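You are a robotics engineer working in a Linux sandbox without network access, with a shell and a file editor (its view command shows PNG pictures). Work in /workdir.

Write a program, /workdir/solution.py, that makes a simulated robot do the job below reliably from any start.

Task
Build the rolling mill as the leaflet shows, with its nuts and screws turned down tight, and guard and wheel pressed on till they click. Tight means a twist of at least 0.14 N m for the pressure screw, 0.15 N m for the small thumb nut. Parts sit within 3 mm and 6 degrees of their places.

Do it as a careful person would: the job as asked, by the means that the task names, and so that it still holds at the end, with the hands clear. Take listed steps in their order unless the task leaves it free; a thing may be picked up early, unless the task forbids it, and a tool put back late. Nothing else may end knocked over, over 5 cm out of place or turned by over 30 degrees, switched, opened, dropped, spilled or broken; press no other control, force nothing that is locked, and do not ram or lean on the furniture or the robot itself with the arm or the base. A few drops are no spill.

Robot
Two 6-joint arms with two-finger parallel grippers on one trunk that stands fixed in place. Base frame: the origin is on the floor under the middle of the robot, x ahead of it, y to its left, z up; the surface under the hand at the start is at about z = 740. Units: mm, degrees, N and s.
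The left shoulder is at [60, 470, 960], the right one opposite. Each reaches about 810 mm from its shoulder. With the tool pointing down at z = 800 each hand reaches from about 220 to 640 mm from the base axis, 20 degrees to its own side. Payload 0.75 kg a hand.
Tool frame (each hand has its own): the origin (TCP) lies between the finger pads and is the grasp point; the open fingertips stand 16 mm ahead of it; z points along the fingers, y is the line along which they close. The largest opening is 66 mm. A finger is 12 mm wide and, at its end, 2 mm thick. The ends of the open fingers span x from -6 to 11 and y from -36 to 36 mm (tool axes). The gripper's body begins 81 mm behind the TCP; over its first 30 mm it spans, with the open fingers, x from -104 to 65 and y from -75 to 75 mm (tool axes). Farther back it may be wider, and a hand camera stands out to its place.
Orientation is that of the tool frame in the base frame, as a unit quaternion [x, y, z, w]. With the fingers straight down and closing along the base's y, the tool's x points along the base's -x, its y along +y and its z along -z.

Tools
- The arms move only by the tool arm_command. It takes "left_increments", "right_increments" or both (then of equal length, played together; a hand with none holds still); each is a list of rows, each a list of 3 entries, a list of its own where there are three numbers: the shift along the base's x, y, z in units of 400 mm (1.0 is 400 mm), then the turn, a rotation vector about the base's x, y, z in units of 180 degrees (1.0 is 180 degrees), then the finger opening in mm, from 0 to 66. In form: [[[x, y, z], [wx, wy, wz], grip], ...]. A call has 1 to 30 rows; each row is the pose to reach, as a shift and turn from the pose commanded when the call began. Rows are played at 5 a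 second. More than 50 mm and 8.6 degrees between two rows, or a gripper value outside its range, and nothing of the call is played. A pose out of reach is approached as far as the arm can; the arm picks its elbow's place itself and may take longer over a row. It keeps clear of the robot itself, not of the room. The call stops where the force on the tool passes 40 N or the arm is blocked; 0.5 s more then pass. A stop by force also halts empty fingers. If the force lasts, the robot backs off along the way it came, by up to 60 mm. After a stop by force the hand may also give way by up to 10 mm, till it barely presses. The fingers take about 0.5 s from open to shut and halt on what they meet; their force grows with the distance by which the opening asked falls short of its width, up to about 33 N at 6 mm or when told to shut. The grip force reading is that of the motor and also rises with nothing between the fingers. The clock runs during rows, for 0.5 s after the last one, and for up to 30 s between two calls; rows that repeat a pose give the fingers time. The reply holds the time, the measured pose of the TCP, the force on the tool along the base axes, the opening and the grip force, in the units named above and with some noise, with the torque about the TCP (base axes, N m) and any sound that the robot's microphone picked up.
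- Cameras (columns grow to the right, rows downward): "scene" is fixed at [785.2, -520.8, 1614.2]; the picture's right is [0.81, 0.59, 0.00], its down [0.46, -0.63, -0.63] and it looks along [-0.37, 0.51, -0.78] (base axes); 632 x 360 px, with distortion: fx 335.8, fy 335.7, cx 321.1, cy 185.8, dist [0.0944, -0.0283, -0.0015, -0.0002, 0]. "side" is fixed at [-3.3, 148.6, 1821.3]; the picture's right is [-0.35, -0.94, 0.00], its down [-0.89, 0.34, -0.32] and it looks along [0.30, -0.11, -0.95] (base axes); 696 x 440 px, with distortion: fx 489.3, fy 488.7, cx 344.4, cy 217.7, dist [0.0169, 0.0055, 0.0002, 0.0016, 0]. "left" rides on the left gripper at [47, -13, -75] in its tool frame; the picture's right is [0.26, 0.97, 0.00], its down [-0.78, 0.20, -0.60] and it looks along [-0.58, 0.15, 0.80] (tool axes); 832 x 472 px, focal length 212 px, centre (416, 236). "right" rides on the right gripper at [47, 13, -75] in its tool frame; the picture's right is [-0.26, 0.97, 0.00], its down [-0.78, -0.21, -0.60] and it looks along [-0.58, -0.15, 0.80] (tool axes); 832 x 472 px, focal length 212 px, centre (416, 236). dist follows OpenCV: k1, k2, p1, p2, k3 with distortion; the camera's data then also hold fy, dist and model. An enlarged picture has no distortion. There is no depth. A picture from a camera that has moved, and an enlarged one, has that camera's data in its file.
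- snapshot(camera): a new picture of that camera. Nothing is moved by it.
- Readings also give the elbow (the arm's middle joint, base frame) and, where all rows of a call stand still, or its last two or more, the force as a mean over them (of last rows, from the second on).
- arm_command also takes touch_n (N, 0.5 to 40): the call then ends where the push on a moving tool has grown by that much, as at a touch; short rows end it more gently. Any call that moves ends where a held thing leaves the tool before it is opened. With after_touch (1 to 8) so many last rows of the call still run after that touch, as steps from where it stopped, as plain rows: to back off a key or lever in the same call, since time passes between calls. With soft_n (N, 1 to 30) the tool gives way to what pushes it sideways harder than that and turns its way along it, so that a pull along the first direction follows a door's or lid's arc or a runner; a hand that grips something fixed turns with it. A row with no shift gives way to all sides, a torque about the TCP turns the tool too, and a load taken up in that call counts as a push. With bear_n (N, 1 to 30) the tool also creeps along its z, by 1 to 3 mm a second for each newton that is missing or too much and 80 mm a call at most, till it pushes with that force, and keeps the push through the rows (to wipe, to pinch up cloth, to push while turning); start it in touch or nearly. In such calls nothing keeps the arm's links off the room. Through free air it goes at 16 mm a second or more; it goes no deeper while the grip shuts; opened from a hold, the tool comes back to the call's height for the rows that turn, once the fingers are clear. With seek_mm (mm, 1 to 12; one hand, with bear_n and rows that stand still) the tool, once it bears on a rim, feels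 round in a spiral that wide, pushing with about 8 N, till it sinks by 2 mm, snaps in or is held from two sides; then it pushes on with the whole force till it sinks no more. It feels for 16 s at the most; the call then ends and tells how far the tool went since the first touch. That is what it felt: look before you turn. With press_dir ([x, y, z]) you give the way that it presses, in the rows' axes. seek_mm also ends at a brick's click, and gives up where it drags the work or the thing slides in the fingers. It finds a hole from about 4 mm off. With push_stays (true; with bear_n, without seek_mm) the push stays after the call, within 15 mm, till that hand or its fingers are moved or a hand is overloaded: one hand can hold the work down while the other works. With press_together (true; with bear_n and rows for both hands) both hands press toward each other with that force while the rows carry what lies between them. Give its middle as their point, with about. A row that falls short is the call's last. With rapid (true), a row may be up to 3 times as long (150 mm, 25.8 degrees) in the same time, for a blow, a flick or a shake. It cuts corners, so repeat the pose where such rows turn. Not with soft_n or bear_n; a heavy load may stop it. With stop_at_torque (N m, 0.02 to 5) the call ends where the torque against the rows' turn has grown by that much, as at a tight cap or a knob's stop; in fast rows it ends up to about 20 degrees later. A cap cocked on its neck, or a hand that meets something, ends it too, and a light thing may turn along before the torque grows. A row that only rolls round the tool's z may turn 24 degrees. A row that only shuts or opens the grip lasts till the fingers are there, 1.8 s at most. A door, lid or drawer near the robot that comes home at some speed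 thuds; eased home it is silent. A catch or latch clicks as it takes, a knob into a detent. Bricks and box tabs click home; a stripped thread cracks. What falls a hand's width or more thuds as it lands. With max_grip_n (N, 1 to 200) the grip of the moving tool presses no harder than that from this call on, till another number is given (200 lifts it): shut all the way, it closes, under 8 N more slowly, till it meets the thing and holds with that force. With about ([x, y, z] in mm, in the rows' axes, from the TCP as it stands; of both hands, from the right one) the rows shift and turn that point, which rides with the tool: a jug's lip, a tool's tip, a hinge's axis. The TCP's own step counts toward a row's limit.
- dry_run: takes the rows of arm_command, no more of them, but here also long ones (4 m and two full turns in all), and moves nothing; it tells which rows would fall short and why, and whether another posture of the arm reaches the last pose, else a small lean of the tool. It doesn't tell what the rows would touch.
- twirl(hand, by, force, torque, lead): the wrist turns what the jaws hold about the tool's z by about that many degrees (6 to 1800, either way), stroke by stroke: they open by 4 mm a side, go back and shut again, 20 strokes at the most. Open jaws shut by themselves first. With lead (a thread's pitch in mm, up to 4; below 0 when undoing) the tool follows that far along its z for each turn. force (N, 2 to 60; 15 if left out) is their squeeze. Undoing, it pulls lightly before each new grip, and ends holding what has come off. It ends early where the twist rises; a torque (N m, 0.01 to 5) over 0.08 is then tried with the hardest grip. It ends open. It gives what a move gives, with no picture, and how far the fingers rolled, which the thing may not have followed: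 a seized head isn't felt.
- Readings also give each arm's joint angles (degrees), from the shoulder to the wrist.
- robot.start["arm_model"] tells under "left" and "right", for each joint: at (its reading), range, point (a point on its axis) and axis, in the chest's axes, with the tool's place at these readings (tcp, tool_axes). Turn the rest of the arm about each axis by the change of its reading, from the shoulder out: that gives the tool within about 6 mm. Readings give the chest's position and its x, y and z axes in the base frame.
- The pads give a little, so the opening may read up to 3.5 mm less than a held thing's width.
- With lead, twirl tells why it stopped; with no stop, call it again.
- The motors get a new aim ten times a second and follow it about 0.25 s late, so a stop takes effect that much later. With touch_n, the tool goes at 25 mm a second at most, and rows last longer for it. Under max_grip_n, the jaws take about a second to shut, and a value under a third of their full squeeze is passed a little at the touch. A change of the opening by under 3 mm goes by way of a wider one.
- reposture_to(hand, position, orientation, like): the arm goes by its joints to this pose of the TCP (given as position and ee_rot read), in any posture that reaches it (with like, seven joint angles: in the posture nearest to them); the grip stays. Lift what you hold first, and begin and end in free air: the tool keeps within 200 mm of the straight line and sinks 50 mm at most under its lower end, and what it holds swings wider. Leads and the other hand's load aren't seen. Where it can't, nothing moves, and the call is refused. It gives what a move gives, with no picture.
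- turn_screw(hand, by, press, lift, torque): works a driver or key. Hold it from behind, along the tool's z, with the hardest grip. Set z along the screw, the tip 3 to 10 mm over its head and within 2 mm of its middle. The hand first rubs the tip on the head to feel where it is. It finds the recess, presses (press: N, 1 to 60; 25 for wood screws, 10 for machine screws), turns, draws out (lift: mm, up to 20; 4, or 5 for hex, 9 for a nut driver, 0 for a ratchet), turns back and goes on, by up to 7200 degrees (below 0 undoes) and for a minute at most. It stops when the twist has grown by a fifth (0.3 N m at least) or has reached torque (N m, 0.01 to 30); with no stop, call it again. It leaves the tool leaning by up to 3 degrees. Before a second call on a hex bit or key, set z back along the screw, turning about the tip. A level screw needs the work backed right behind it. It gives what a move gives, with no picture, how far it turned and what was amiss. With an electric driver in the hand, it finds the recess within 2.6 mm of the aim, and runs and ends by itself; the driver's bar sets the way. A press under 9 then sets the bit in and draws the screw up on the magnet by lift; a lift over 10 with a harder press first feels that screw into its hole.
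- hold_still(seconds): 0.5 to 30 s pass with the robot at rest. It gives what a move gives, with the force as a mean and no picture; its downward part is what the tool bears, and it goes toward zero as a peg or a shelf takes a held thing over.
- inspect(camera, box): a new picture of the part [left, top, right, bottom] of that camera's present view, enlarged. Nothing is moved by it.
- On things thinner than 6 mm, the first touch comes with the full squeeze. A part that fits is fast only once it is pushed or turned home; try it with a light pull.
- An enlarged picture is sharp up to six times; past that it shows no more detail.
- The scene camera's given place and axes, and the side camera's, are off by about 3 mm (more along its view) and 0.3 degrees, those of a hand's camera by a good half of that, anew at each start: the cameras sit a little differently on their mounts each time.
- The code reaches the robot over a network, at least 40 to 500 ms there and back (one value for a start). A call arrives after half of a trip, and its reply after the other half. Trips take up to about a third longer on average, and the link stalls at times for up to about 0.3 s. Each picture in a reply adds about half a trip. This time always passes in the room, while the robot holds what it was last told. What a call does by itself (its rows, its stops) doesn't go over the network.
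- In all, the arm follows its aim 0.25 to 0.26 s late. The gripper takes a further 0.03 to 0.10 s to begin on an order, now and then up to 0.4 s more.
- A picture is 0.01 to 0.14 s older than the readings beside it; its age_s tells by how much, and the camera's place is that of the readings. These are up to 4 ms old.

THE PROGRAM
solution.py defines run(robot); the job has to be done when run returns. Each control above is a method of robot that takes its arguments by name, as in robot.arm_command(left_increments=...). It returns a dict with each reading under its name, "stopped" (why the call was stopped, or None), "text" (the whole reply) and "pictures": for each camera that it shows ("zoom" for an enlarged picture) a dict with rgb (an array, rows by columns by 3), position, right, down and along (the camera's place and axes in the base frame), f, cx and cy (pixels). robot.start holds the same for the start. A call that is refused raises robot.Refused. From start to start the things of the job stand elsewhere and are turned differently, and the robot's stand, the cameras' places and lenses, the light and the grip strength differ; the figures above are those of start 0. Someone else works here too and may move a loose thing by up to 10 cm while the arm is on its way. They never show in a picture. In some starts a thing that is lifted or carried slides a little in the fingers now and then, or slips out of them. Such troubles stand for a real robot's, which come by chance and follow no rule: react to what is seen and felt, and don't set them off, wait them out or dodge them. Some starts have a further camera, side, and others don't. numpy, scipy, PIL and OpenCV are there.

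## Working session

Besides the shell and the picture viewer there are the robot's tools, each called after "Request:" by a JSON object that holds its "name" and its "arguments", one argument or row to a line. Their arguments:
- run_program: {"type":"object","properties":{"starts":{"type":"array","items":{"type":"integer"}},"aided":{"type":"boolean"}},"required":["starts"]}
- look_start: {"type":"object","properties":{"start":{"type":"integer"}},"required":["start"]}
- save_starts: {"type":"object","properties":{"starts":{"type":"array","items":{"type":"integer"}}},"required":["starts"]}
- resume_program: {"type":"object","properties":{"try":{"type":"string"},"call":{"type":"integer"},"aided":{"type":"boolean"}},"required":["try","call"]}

Start 0 reads:
clock: 0.0
left_position: [329.1, 131.8, 998.5]
left_ee_rot: [0.0, 1.0, 0.005, -0.004]
left_ft_force: [0.2, 0.0, 0.2]
left_torque: [-0.01, 0.02, -0.04]
left_finger_gap: 65.9
left_gripper_force: 0.1
left_joint angles: [51.5, 15.3, 0.0, 81.4, -0.1, 84.0, 51.4]
left_elbow: [144.8, 363.0, 1233.9]
right_position: [314.7, -163.1, 1084.6]
right_ee_rot: [0.0, 1.0, -0.004, -0.003]
right_ft_force: [-0.3, -0.3, 0.7]
right_torque: [0.02, 0.01, 0.03]
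right_finger_gap: 65.9
right_gripper_force: 0.2
right_joint angles: [50.4, 8.5, 0.0, 74.6, -0.1, 97.6, 50.3]
right_elbow: [126.2, -391.1, 1248.0]
chest position: [0.1, 0.1, 960.1]
chest axes: [[1.0, 0.0, 0.0], [0.0, 1.0, 0.0], [0.0, 0.0, 1.0]]
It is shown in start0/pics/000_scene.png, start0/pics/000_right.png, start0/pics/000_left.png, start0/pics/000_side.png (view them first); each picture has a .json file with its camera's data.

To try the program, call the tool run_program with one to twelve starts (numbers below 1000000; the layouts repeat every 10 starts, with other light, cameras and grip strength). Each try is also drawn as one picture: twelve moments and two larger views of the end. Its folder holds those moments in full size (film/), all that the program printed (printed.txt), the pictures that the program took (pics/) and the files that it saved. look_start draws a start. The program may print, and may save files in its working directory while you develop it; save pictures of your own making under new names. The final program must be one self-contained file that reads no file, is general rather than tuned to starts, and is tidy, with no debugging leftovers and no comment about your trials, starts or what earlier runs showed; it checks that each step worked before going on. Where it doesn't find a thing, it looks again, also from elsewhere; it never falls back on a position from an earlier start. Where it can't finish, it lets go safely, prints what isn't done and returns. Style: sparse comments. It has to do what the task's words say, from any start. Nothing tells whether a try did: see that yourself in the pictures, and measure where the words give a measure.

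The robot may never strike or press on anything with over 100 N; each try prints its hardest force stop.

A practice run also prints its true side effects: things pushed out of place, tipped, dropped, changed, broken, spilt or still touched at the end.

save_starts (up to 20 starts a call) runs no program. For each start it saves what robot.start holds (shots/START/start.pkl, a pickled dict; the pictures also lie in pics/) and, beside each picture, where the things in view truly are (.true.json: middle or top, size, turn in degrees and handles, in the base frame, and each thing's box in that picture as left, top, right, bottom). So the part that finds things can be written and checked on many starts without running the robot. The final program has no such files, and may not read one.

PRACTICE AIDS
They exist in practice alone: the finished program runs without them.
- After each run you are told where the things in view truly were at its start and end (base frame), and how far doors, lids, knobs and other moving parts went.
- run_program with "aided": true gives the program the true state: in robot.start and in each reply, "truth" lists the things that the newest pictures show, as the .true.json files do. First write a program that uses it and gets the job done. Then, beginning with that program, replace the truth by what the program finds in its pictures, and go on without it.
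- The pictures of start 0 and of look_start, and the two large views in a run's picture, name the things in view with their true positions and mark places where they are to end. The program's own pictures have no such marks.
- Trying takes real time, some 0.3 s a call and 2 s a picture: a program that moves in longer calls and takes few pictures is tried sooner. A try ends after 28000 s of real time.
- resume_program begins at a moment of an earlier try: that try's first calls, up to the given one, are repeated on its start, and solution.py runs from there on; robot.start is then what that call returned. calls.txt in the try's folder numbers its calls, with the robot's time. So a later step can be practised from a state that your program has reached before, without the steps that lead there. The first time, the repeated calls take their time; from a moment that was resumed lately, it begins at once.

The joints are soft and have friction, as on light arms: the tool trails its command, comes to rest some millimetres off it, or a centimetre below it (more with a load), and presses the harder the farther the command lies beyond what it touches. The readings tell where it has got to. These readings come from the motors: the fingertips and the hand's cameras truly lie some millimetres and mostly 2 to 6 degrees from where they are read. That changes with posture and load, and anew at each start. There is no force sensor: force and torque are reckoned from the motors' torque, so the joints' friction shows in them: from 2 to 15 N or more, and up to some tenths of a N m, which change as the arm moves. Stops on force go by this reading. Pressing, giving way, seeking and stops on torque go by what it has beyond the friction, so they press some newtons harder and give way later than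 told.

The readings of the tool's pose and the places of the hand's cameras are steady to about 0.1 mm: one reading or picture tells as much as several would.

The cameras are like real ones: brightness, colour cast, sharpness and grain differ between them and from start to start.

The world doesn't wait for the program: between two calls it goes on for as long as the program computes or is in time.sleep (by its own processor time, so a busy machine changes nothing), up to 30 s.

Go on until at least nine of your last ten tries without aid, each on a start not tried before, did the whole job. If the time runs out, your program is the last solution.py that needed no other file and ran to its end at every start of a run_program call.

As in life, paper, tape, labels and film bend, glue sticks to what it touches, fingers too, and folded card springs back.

```bash
cd /workdir; ls -laR . | head -60; nproc; free -g; python3 -c "import numpy, scipy, cv2, PIL, sys; print(sys.version, numpy.__version__, scipy.__version__, cv2.__version__, PIL.__version__)"; cat start0/pics/*.json
```

```text
.:
total 16
drwxr-xr-x  4 agent agent 4096 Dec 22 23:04 .
drwxr-xr-x 22 root  root  4096 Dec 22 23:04 ..
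drwxr-xr-x  2 agent agent 4096 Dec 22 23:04 pics
drwxr-xr-x  3 agent agent 4096 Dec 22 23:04 start0

./pics:
total 8
drwxr-xr-x 2 agent agent 4096 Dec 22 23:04 .
drwxr-xr-x 4 agent agent 4096 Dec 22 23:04 ..

./start0:
total 12
drwxr-xr-x 3 agent agent 4096 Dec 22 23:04 .
drwxr-xr-x 4 agent agent 4096 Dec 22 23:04 ..
drwxr-xr-x 2 agent agent 4096 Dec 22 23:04 pics

./start0/pics:
total 1940
drwxr-xr-x 2 agent agent   4096 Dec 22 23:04 .
drwxr-xr-x 3 agent agent   4096 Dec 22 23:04 ..
-rw-r--r-- 1 agent agent    195 Jan  1  1970 000_left.json
-rw-r--r-- 1 agent agent 509391 Jan  1  1970 000_left.png
-rw-r--r-- 1 agent agent    199 Jan  1  1970 000_right.json
-rw-r--r-- 1 agent agent 597103 Jan  1  1970 000_right.png
-rw-r--r-- 1 agent agent    275 Jan  1  1970 000_scene.json
-rw-r--r-- 1 agent agent 351453 Jan  1  1970 000_scene.png
-rw-r--r-- 1 agent agent    272 Jan  1  1970 000_side.json
-rw-r--r-- 1 agent agent 496951 Jan  1  1970 000_side.png
2
               total        used        free      shared  buff/cache   available
Mem:               3           0           3           0           0           3
Swap:              0           0           0
3.13.15 (main, Aug  5 2026, 12:25:43) [GCC 15.3.0] 2.3.5 1.16.1 4.12.0 12.3.0
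{"position": [282.3, 119.3, 1075.3], "right": [-0.2544, 0.9671, 0.0125], "down": [0.7793, 0.1972, 0.5948], "along": [0.5727, 0.161, -0.8038], "f": 212.1, "cx": 416.0, "cy": 236.0, "age_s": 0.046}{"position": [267.6, -149.3, 1160.4], "right": [0.2571, 0.9664, -0.0094], "down": [0.7779, -0.2012, 0.5954], "along": [0.5735, -0.1604, -0.8034], "f": 212.1, "cx": 416.0, "cy": 236.0, "age_s": 0.054}{"position": [785.2, -520.8, 1614.2], "right": [0.8062, 0.5917, 0.0], "down": [0.461, -0.6282, -0.6268], "along": [-0.3708, 0.5053, -0.7792], "f": 335.8, "cx": 321.1, "cy": 185.8, "fy": 335.7, "dist": [0.0944, -0.0283, -0.0015, -0.0002, 0], "model": "radial", "age_s": 0.034}{"position": [-3.3, 148.6, 1821.3], "right": [-0.3536, -0.9354, 0.0], "down": [-0.8872, 0.3354, -0.3168], "along": [0.2964, -0.112, -0.9485], "f": 489.3, "cx": 344.4, "cy": 217.7, "fy": 488.7, "dist": [0.0169, 0.0055, 0.0002, 0.0016, 0], "model": "radial", "age_s": 0.055}
```

View /workdir/start0/pics/000_scene.png

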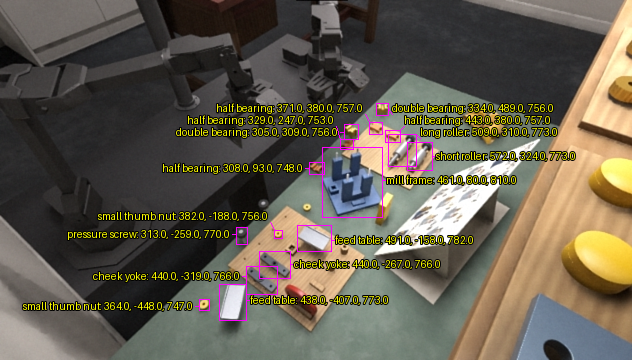

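View /workdir/start0/pics/000_side.png

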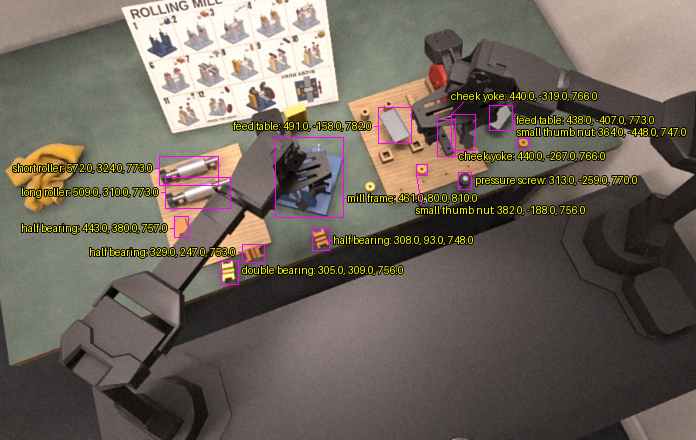

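View /workdir/start0/pics/000_left.png

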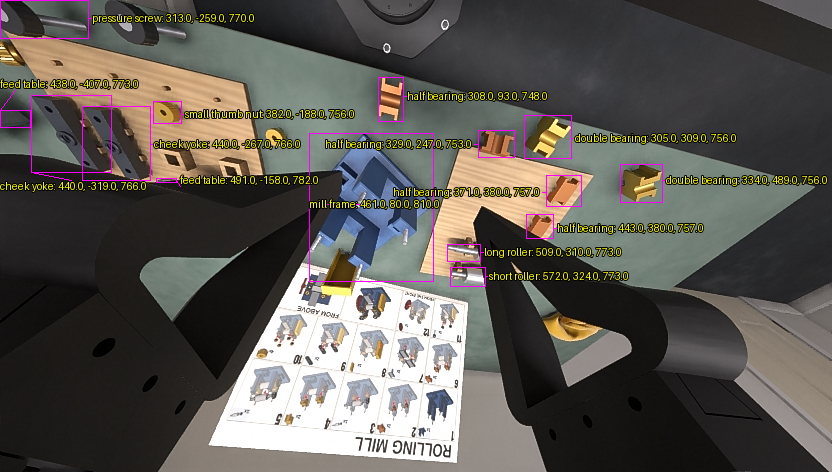

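View /workdir/start0/pics/000_right.png

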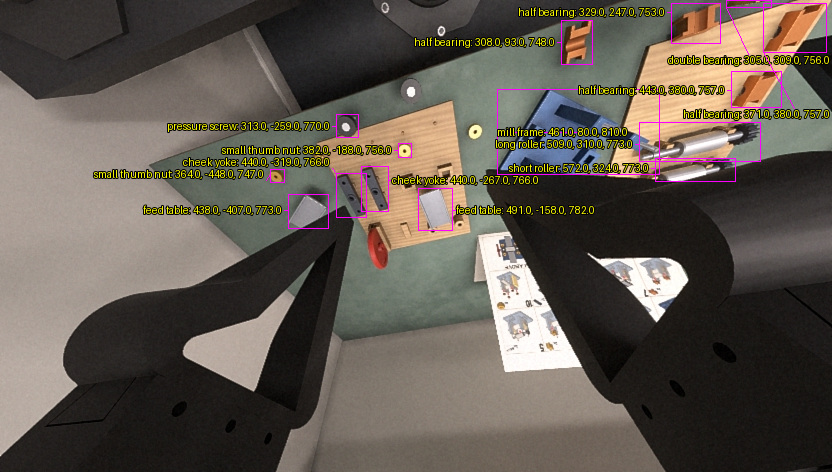

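Request:
{"name": "save_starts", "arguments": {
  "starts": [0,1,2,3,4,5,6,7,8,9,10,11,12,13,14,15,16,17,18,19]
}}

```text
shots/0: start.pkl, pics/000_scene.true.json, pics/000_right.true.json, pics/000_left.true.json, pics/000_side.true.json
shots/1: start.pkl, pics/000_scene.true.json, pics/000_right.true.json, pics/000_left.true.json, pics/000_side.true.json
shots/2: start.pkl, pics/000_scene.true.json, pics/000_right.true.json, pics/000_left.true.json, pics/000_side.true.json
shots/3: start.pkl, pics/000_scene.true.json, pics/000_right.true.json, pics/000_left.true.json, pics/000_side.true.json
shots/4: start.pkl, pics/000_scene.true.json, pics/000_right.true.json, pics/000_left.true.json, pics/000_side.true.json
shots/5: start.pkl, pics/000_scene.true.json, pics/000_right.true.json, pics/000_left.true.json, pics/000_side.true.json
shots/6: start.pkl, pics/000_scene.true.json, pics/000_right.true.json, pics/000_left.true.json, pics/000_side.true.json
shots/7: start.pkl, pics/000_scene.true.json, pics/000_right.true.json, pics/000_left.true.json, pics/000_side.true.json
shots/8: start.pkl, pics/000_scene.true.json, pics/000_right.true.json, pics/000_left.true.json, pics/000_side.true.json
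shots/9: start.pkl, pics/000_scene.true.json, pics/000_right.true.json, pics/000_left.true.json, pics/000_side.true.json
shots/10: start.pkl, pics/000_scene.true.json, pics/000_right.true.json, pics/000_left.true.json, pics/000_side.true.json
shots/11: start.pkl, pics/000_scene.true.json, pics/000_right.true.json, pics/000_left.true.json, pics/000_side.true.json
shots/12: start.pkl, pics/000_scene.true.json, pics/000_right.true.json, pics/000_left.true.json, pics/000_side.true.json
shots/13: start.pkl, pics/000_scene.true.json, pics/000_right.true.json, pics/000_left.true.json, pics/000_side.true.json
shots/14: start.pkl, pics/000_scene.true.json, pics/000_right.true.json, pics/000_left.true.json, pics/000_side.true.json
shots/15: start.pkl, pics/000_scene.true.json, pics/000_right.true.json, pics/000_left.true.json, pics/000_side.true.json
shots/16: start.pkl, pics/000_scene.true.json, pics/000_right.true.json, pics/000_left.true.json, pics/000_side.true.json
shots/17: start.pkl, pics/000_scene.true.json, pics/000_right.true.json, pics/000_left.true.json, pics/000_side.true.json
shots/18: start.pkl, pics/000_scene.true.json, pics/000_right.true.json, pics/000_left.true.json, pics/000_side.true.json
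shots/19: start.pkl, pics/000_scene.true.json, pics/000_right.true.json, pics/000_left.true.json, pics/000_side.true.json
```

Request:
{"name": "look_start", "arguments": {
  "start": 1
}}

```text
clock: 0.0
left_position: [339.6, 98.7, 974.7]
left_ee_rot: [0.0, 1.0, 0.004, -0.005]
left_ft_force: [0.3, -0.1, -0.2]
left_torque: [-0.01, -0.03, 0.02]
left_finger_gap: 66.1
left_gripper_force: 0.2
left_joint angles: [53.0, 22.6, 0.0, 75.1, 0.1, 83.1, 52.9]
left_elbow: [162.0, 334.0, 1214.0]
right_position: [314.6, -162.4, 1071.7]
right_ee_rot: [-0.001, 1.0, -0.004, -0.003]
right_ft_force: [1.2, -0.2, -0.4]
right_torque: [0.03, -0.03, -0.01]
right_finger_gap: 66.1
right_gripper_force: 0.0
right_joint angles: [50.4, 8.3, 0.0, 77.3, 0.0, 95.0, 50.3]
right_elbow: [125.0, -391.0, 1247.8]
chest position: [-0.1, -0.2, 959.9]
chest axes: [[1.0, 0.0004, 0.0], [-0.0004, 1.0, 0.0], [0.0, 0.0, 1.0]]
pictures: runs/002_start1/pics/000_scene.png, runs/002_start1/pics/000_right.png, runs/002_start1/pics/000_left.png, runs/002_start1/pics/000_side.png
```

```bash
cd /workdir; ls -R shots/0 runs; for f in shots/0/pics/*.true.json; do echo $f; cat $f; echo; done
```

```text
runs:
002_start1

runs/002_start1:
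pics

runs/002_start1/pics:
000_left.json
000_left.png
000_right.json
000_right.png
000_scene.json
000_scene.png
000_side.json
000_side.png

shots/0:
pics
start.pkl

shots/0/pics:
000_left.json
000_left.png
000_left.true.json
000_right.json
000_right.png
000_right.true.json
000_scene.json
000_scene.png
000_scene.true.json
000_side.json
000_side.png
000_side.true.json
shots/0/pics/000_left.true.json
{"time_s": 0.0, "things": [{"name": "mill frame", "centre": [461.0, 80.0, 810.0], "size": [152.0, 152.0, 141.0], "yaw": 145.0, "tilt": 0, "foot_top_z": [740.0, 881.0], "box": [309, 133, 433, 281]}, {"name": "long roller", "centre": [509.0, 310.0, 773.0], "size": [32.0, 32.0, 161.0], "yaw": 0.0, "tilt": 90, "foot_top_z": [755.0, 791.0], "box": [447, 244, 480, 261]}, {"name": "short roller", "centre": [572.0, 324.0, 773.0], "size": [32.0, 32.0, 134.0], "yaw": 0.0, "tilt": 90, "foot_top_z": [755.0, 791.0], "box": [450, 267, 485, 286]}, {"name": "half bearing", "centre": [308.0, 93.0, 748.0], "size": [25.0, 42.0, 16.0], "yaw": 89.0, "tilt": 0, "foot_top_z": [740.0, 756.0], "box": [378, 77, 403, 121]}, {"name": "double bearing", "centre": [305.0, 309.0, 756.0], "size": [25.0, 42.0, 33.0], "yaw": 80.0, "tilt": 0, "foot_top_z": [740.0, 773.0], "box": [524, 115, 571, 158]}, {"name": "half bearing", "centre": [443.0, 380.0, 757.0], "size": [25.0, 42.0, 16.0], "yaw": -90.0, "tilt": 180, "foot_top_z": [749.0, 765.0], "box": [526, 214, 553, 238]}, {"name": "feed table", "centre": [491.0, -158.0, 782.0], "size": [44.0, 80.0, 66.0], "yaw": -84.0, "tilt": 0, "foot_top_z": [749.0, 815.0], "box": [156, 178, 176, 182]}, {"name": "cheek yoke", "centre": [440.0, -267.0, 766.0], "size": [20.0, 92.0, 18.0], "yaw": -90.0, "tilt": 0, "foot_top_z": [757.0, 775.0], "box": [82, 106, 150, 180]}, {"name":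 "half bearing", "centre": [329.0, 247.0, 753.0], "size": [25.0, 42.0, 16.0], "yaw": 180.0, "tilt": 26, "foot_top_z": [740.0, 765.0], "box": [478, 130, 514, 157]}, {"name": "double bearing", "centre": [334.0, 489.0, 756.0], "size": [25.0, 42.0, 33.0], "yaw": -56.0, "tilt": 0, "foot_top_z": [740.0, 773.0], "box": [620, 164, 662, 202]}, {"name": "half bearing", "centre": [371.0, 380.0, 757.0], "size": [25.0, 42.0, 16.0], "yaw": -90.0, "tilt": 180, "foot_top_z": [749.0, 765.0], "box": [546, 175, 581, 206]}, {"name": "feed table", "centre": [438.0, -407.0, 773.0], "size": [44.0, 80.0, 66.0], "yaw": 33.0, "tilt": 0, "foot_top_z": [740.0, 806.0], "box": [0, 110, 30, 127]}, {"name": "cheek yoke", "centre": [440.0, -319.0, 766.0], "size": [20.0, 92.0, 18.0], "yaw": -90.0, "tilt": 0, "foot_top_z": [757.0, 775.0], "box": [31, 95, 111, 172]}, {"name": "pressure screw", "centre": [313.0, -259.0, 770.0], "size": [30.0, 30.0, 61.0], "yaw": 175.0, "tilt": 0, "foot_top_z": [740.0, 801.0], "box": [0, 0, 88, 38]}, {"name": "small thumb nut", "centre": [382.0, -188.0, 756.0], "size": [22.0, 22.0, 15.0], "yaw": 75.0, "tilt": 0, "foot_top_z": [749.0, 764.0], "box": [153, 101, 181, 123]}, {"name": "small thumb nut", "centre": [364.0, -448.0, 747.0], "size": [22.0, 22.0, 15.0], "yaw": 85.0, "tilt": 0, "foot_top_z": [740.0, 755.0]}]}
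shots/0/pics/000_right.true.json
{"time_s": 0.0, "things": [{"name": "mill frame", "centre": [461.0, 80.0, 810.0], "size": [152.0, 152.0, 141.0], "yaw": 145.0, "tilt": 0, "foot_top_z": [740.0, 881.0], "box": [497, 89, 659, 174]}, {"name": "long roller", "centre": [509.0, 310.0, 773.0], "size": [32.0, 32.0, 161.0], "yaw": 0.0, "tilt": 90, "foot_top_z": [755.0, 791.0], "box": [639, 122, 760, 161]}, {"name": "short roller", "centre": [572.0, 324.0, 773.0], "size": [32.0, 32.0, 134.0], "yaw": 0.0, "tilt": 90, "foot_top_z": [755.0, 791.0], "box": [655, 158, 735, 181]}, {"name": "half bearing", "centre": [308.0, 93.0, 748.0], "size": [25.0, 42.0, 16.0], "yaw": 89.0, "tilt": 0, "foot_top_z": [740.0, 756.0], "box": [561, 20, 592, 64]}, {"name": "double bearing", "centre": [305.0, 309.0, 756.0], "size": [25.0, 42.0, 33.0], "yaw": 80.0, "tilt": 0, "foot_top_z": [740.0, 773.0], "box": [726, 0, 771, 7]}, {"name": "half bearing", "centre": [443.0, 380.0, 757.0], "size": [25.0, 42.0, 16.0], "yaw": -90.0, "tilt": 180, "foot_top_z": [749.0, 765.0], "box": [731, 71, 781, 107]}, {"name": "feed table", "centre": [491.0, -158.0, 782.0], "size": [44.0, 80.0, 66.0], "yaw": -84.0, "tilt": 0, "foot_top_z": [749.0, 815.0], "box": [418, 188, 452, 230]}, {"name": "cheek yoke", "centre": [440.0, -267.0, 766.0], "size": [20.0, 92.0, 18.0], "yaw": -90.0, "tilt": 0, "foot_top_z": [757.0, 775.0], "box": [361, 166, 388, 211]}, {"name": "half bearing", "centre": [329.0, 247.0, 753.0], "size": [25.0, 42.0, 16.0], "yaw": 180.0, "tilt": 26, "foot_top_z": [740.0, 765.0], "box": [671, 3, 720, 43]}, {"name": "double bearing", "centre": [334.0, 489.0, 756.0], "size": [25.0, 42.0, 33.0], "yaw": -56.0, "tilt": 0, "foot_top_z": [740.0, 773.0]}, {"name": "half bearing", "centre": [371.0, 380.0, 757.0], "size": [25.0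, 42.0, 16.0], "yaw": -90.0, "tilt": 180, "foot_top_z": [749.0, 765.0], "box": [763, 3, 826, 52]}, {"name": "feed table", "centre": [438.0, -407.0, 773.0], "size": [44.0, 80.0, 66.0], "yaw": 33.0, "tilt": 0, "foot_top_z": [740.0, 806.0], "box": [288, 194, 328, 228]}, {"name": "cheek yoke", "centre": [440.0, -319.0, 766.0], "size": [20.0, 92.0, 18.0], "yaw": -90.0, "tilt": 0, "foot_top_z": [757.0, 775.0], "box": [336, 173, 366, 217]}, {"name": "pressure screw", "centre": [313.0, -259.0, 770.0], "size": [30.0, 30.0, 61.0], "yaw": 175.0, "tilt": 0, "foot_top_z": [740.0, 801.0], "box": [336, 114, 358, 137]}, {"name": "small thumb nut", "centre": [382.0, -188.0, 756.0], "size": [22.0, 22.0, 15.0], "yaw": 75.0, "tilt": 0, "foot_top_z": [749.0, 764.0], "box": [398, 143, 411, 157]}, {"name": "small thumb nut", "centre": [364.0, -448.0, 747.0], "size": [22.0, 22.0, 15.0], "yaw": 85.0, "tilt": 0, "foot_top_z": [740.0, 755.0], "box": [270, 169, 284, 182]}]}
shots/0/pics/000_scene.true.json
{"time_s": 0.0, "things": [{"name": "mill frame", "centre": [461.0, 80.0, 810.0], "size": [152.0, 152.0, 141.0], "yaw": 145.0, "tilt": 0, "foot_top_z": [740.0, 881.0], "box": [322, 147, 382, 217]}, {"name": "long roller", "centre": [509.0, 310.0, 773.0], "size": [32.0, 32.0, 161.0], "yaw": 0.0, "tilt": 90, "foot_top_z": [755.0, 791.0], "box": [388, 134, 416, 166]}, {"name": "short roller", "centre": [572.0, 324.0, 773.0], "size": [32.0, 32.0, 134.0], "yaw": 0.0, "tilt": 90, "foot_top_z": [755.0, 791.0], "box": [407, 142, 432, 170]}, {"name": "half bearing", "centre": [308.0, 93.0, 748.0], "size": [25.0, 42.0, 16.0], "yaw": 89.0, "tilt": 0, "foot_top_z": [740.0, 756.0], "box": [309, 162, 324, 174]}, {"name": "double bearing", "centre": [305.0, 309.0, 756.0], "size": [25.0, 42.0, 33.0], "yaw": 80.0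, "tilt": 0, "foot_top_z": [740.0, 773.0], "box": [344, 124, 358, 139]}, {"name": "half bearing", "centre": [443.0, 380.0, 757.0], "size": [25.0, 42.0, 16.0], "yaw": -90.0, "tilt": 180, "foot_top_z": [749.0, 765.0], "box": [385, 130, 400, 142]}, {"name": "feed table", "centre": [491.0, -158.0, 782.0], "size": [44.0, 80.0, 66.0], "yaw": -84.0, "tilt": 0, "foot_top_z": [749.0, 815.0], "box": [297, 225, 331, 251]}, {"name": "cheek yoke", "centre": [440.0, -267.0, 766.0], "size": [20.0, 92.0, 18.0], "yaw": -90.0, "tilt": 0, "foot_top_z": [757.0, 775.0], "box": [259, 251, 290, 278]}, {"name": "half bearing", "centre": [329.0, 247.0, 753.0], "size": [25.0, 42.0, 16.0], "yaw": 180.0, "tilt": 26, "foot_top_z": [740.0, 765.0], "box": [340, 139, 353, 149]}, {"name": "double bearing", "centre": [334.0, 489.0, 756.0], "size": [25.0, 42.0, 33.0], "yaw": -56.0, "tilt": 0, "foot_top_z": [740.0, 773.0], "box": [376, 103, 388, 115]}, {"name": "half bearing", "centre": [371.0, 380.0, 757.0], "size": [25.0, 42.0, 16.0], "yaw": -90.0, "tilt": 180, "foot_top_z": [749.0, 765.0], "box": [369, 122, 382, 134]}, {"name": "feed table", "centre": [438.0, -407.0, 773.0], "size": [44.0, 80.0, 66.0], "yaw": 33.0, "tilt": 0, "foot_top_z": [740.0, 806.0], "box": [219, 284, 246, 320]}, {"name": "cheek yoke", "centre": [440.0, -319.0, 766.0], "size": [20.0, 92.0, 18.0], "yaw": -90.0, "tilt": 0, "foot_top_z": [757.0, 775.0], "box": [246, 266, 277, 294]}, {"name": "pressure screw", "centre": [313.0, -259.0, 770.0], "size": [30.0, 30.0, 61.0], "yaw": 175.0, "tilt": 0, "foot_top_z": [740.0, 801.0], "box": [236, 227, 247, 244]}, {"name": "small thumb nut", "centre": [382.0, -188.0, 756.0], "size": [22.0, 22.0, 15.0], "yaw": 75.0, "tilt": 0, "foot_top_z": [749.0, 764.0], "box": [274, 230, 282, 238]}, {"name": "small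 thumb nut", "centre": [364.0, -448.0, 747.0], "size": [22.0, 22.0, 15.0], "yaw": 85.0, "tilt": 0, "foot_top_z": [740.0, 755.0], "box": [199, 299, 209, 310]}]}
shots/0/pics/000_side.true.json
{"time_s": 0.0, "things": [{"name": "mill frame", "centre": [461.0, 80.0, 810.0], "size": [152.0, 152.0, 141.0], "yaw": 145.0, "tilt": 0, "foot_top_z": [740.0, 881.0], "box": [275, 137, 343, 217]}, {"name": "long roller", "centre": [509.0, 310.0, 773.0], "size": [32.0, 32.0, 161.0], "yaw": 0.0, "tilt": 90, "foot_top_z": [755.0, 791.0], "box": [165, 177, 230, 208]}, {"name": "short roller", "centre": [572.0, 324.0, 773.0], "size": [32.0, 32.0, 134.0], "yaw": 0.0, "tilt": 90, "foot_top_z": [755.0, 791.0], "box": [159, 156, 218, 185]}, {"name": "half bearing", "centre": [308.0, 93.0, 748.0], "size": [25.0, 42.0, 16.0], "yaw": 89.0, "tilt": 0, "foot_top_z": [740.0, 756.0], "box": [312, 228, 329, 250]}, {"name": "double bearing", "centre": [305.0, 309.0, 756.0], "size": [25.0, 42.0, 33.0], "yaw": 80.0, "tilt": 0, "foot_top_z": [740.0, 773.0], "box": [221, 260, 238, 284]}, {"name": "half bearing", "centre": [443.0, 380.0, 757.0], "size": [25.0, 42.0, 16.0], "yaw": -90.0, "tilt": 180, "foot_top_z": [749.0, 765.0], "box": [174, 216, 188, 237]}, {"name": "feed table", "centre": [491.0, -158.0, 782.0], "size": [44.0, 80.0, 66.0], "yaw": -84.0, "tilt": 0, "foot_top_z": [749.0, 815.0], "box": [378, 107, 411, 143]}, {"name": "cheek yoke", "centre": [440.0, -267.0, 766.0], "size": [20.0, 92.0, 18.0], "yaw": -90.0, "tilt": 0, "foot_top_z": [757.0, 775.0], "box": [437, 119, 455, 156]}, {"name": "half bearing", "centre": [329.0, 247.0, 753.0], "size": [25.0, 42.0, 16.0], "yaw": 180.0, "tilt": 26, "foot_top_z": [740.0, 765.0], "box": [242, 244, 264, 262]}, {"name": "double bearing", "centre": [334.0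, 489.0, 756.0], "size": [25.0, 42.0, 33.0], "yaw": -56.0, "tilt": 0, "foot_top_z": [740.0, 773.0]}, {"name": "half bearing", "centre": [371.0, 380.0, 757.0], "size": [25.0, 42.0, 16.0], "yaw": -90.0, "tilt": 180, "foot_top_z": [749.0, 765.0]}, {"name": "feed table", "centre": [438.0, -407.0, 773.0], "size": [44.0, 80.0, 66.0], "yaw": 33.0, "tilt": 0, "foot_top_z": [740.0, 806.0], "box": [489, 105, 512, 130]}, {"name": "cheek yoke", "centre": [440.0, -319.0, 766.0], "size": [20.0, 92.0, 18.0], "yaw": -90.0, "tilt": 0, "foot_top_z": [757.0, 775.0], "box": [451, 114, 475, 150]}, {"name": "pressure screw", "centre": [313.0, -259.0, 770.0], "size": [30.0, 30.0, 61.0], "yaw": 175.0, "tilt": 0, "foot_top_z": [740.0, 801.0], "box": [458, 172, 471, 189]}, {"name": "small thumb nut", "centre": [382.0, -188.0, 756.0], "size": [22.0, 22.0, 15.0], "yaw": 75.0, "tilt": 0, "foot_top_z": [749.0, 764.0], "box": [416, 164, 427, 175]}, {"name": "small thumb nut", "centre": [364.0, -448.0, 747.0], "size": [22.0, 22.0, 15.0], "yaw": 85.0, "tilt": 0, "foot_top_z": [740.0, 755.0], "box": [517, 138, 528, 148]}]}
```

```bash
cd /workdir; python3 -c "
import pickle, numpy as np
s=pickle.load(open('shots/0/start.pkl','rb'))
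for k,v in s.items():
    if k=='pictures':
        for c,p in v.items():
            print(c,{kk:(vv.shape if kk=='rgb' else vv) for kk,vv in p.items()})
    else: print(k,repr(v))
"
```

```text
stopped None
text 'clock: 0.0\nleft_position: [329.1, 131.8, 998.5]\nleft_ee_rot: [0.0, 1.0, 0.005, -0.004]\nleft_ft_force: [0.2, 0.0, 0.2]\nleft_torque: [-0.01, 0.02, -0.04]\nleft_finger_gap: 65.9\nleft_gripper_force: 0.1\nleft_joint angles: [51.5, 15.3, 0.0, 81.4, -0.1, 84.0, 51.4]\nleft_elbow: [144.8, 363.0, 1233.9]\nright_position: [314.7, -163.1, 1084.6]\nright_ee_rot: [0.0, 1.0, -0.004, -0.003]\nright_ft_force: [-0.3, -0.3, 0.7]\nright_torque: [0.02, 0.01, 0.03]\nright_finger_gap: 65.9\nright_gripper_force: 0.2\nright_joint angles: [50.4, 8.5, 0.0, 74.6, -0.1, 97.6, 50.3]\nright_elbow: [126.2, -391.1, 1248.0]\nchest position: [0.1, 0.1, 960.1]\nchest axes: [[1.0, 0.0, 0.0], [0.0, 1.0, 0.0], [0.0, 0.0, 1.0]]'
clock 0.0
left_position [329.1, 131.8, 998.5]
left_ee_rot [0.0, 1.0, 0.005, -0.004]
left_ft_force [0.2, 0.0, 0.2]
left_torque [-0.01, 0.02, -0.04]
left_finger_gap 65.9
left_gripper_force 0.1
left_joint angles [51.5, 15.3, 0.0, 81.4, -0.1, 84.0, 51.4]
left_elbow [144.8, 363.0, 1233.9]
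right_position [314.7, -163.1, 1084.6]
right_ee_rot [0.0, 1.0, -0.004, -0.003]
right_ft_force [-0.3, -0.3, 0.7]
right_torque [0.02, 0.01, 0.03]
right_finger_gap 65.9
right_gripper_force 0.2
right_joint angles [50.4, 8.5, 0.0, 74.6, -0.1, 97.6, 50.3]
right_elbow [126.2, -391.1, 1248.0]
chest position [0.1, 0.1, 960.1]
chest axes [[1.0, 0.0, 0.0], [0.0, 1.0, 0.0], [0.0, 0.0, 1.0]]
scene {'position': array([ 785.2, -520.8, 1614.2]), 'right': array([0.8062, 0.5917, 0.    ]), 'down': array([ 0.461 , -0.6282, -0.6268]), 'along': array([-0.3708,  0.5053, -0.7792]), 'f': 335.8, 'cx': 321.1, 'cy': 185.8, 'fy': 335.7, 'dist': array([ 0.0944, -0.0283, -0.0015, -0.0002,  0.    ]), 'model': 'radial', 'age_s': 0.034, 'rgb': (360, 632, 3)}
right {'position': array([ 267.6, -149.3, 1160.4]), 'right': array([ 0.2571,  0.9664, -0.0094]), 'down': array([ 0.7779, -0.2012,  0.5954]), 'along': array([ 0.5735, -0.1604, -0.8034]), 'f': 212.1, 'cx': 416.0, 'cy': 236.0, 'age_s': 0.054, 'rgb': (472, 832, 3)}
left {'position': array([ 282.3,  119.3, 1075.3]), 'right': array([-0.2544,  0.9671,  0.0125]), 'down': array([0.7793, 0.1972, 0.5948]), 'along': array([ 0.5727,  0.161 , -0.8038]), 'f': 212.1, 'cx': 416.0, 'cy': 236.0, 'age_s': 0.046, 'rgb': (472, 832, 3)}
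side {'position': array([  -3.3,  148.6, 1821.3]), 'right': array([-0.3536, -0.9354,  0.    ]), 'down': array([-0.8872,  0.3354, -0.3168]), 'along': array([ 0.2964, -0.112 , -0.9485]), 'f': 489.3, 'cx': 344.4, 'cy': 217.7, 'fy': 488.7, 'dist': array([0.0169, 0.0055, 0.0002, 0.0016, 0.    ]), 'model': 'radial', 'age_s': 0.055, 'rgb': (440, 696, 3)}
arm_model {'left': {'at': [51.51, 15.33, 0.0, 81.41, -0.06, 83.99, 51.43], 'range': [[-175.0, 175.0], [-104.0, 70.0], [0.0, 0.0], [2.0, 178.0], [-175.0, 175.0], [-105.0, 126.0], [-175.0, 175.0]], 'point': [[60.0, 470.0, -48.0], [60.0, 470.0, 0.0], [60.0, 470.0, 0.0], [145.1, 363.0, 273.6], [268.8, 207.5, 250.1], [330.6, 129.8, 238.3], [329.8, 130.9, 133.6]], 'axis': [[0.0, 0.0, -1.0], [0.7827, 0.6224, 0.0], [0.0, 0.0, 0.0], [0.7827, 0.6224, 0.0], [-0.6181, 0.7773, 0.1174], [0.7827, 0.6224, 0.001], [0.0072, -0.0106, 0.9999]], 'slides': [False, False, False, False, False, False, False], 'tcp': [329.2, 131.9, 38.6], 'tool_axes': [[-1.0, 0.0006, 0.0064], [0.0007, 0.9999, 0.0106], [-0.0064, 0.0106, -0.9999]]}, 'right': {'at': [50.37, 8.47, 0.0, 74.59, -0.09, 97.57, 50.33], 'range': [[-175.0, 175.0], [-104.0, 70.0], [0.0, 0.0], [2.0, 178.0], [-175.0, 175.0], [-105.0, 126.0], [-175.0, 175.0]], 'point': [[60.0, -470.0, -48.1], [60.0, -470.0, 0.0], [60.0, -470.0, 0.0], [125.7, -390.6, 288.0], [252.4, -237.7, 312.1], [315.7, -161.3, 324.2], [315.1, -162.2, 219.5]], 'axis': [[0.0, 0.0, 1.0], [-0.7701, 0.6379, 0.0], [0.0, 0.0, 0.0], [-0.7701, 0.6379, 0.0], [0.6332, 0.7645, 0.1209], [-0.77, 0.638, -0.0015], [-0.0058, -0.0094, -0.9999]], 'slides': [False, False, False, False, False, False, False], 'tcp': [314.6, -163.1, 124.5], 'tool_axes': [[-1.0, 0.0003, 0.005], [0.0003, 1.0, -0.0094], [-0.005, -0.0094, -0.9999]]}}
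```

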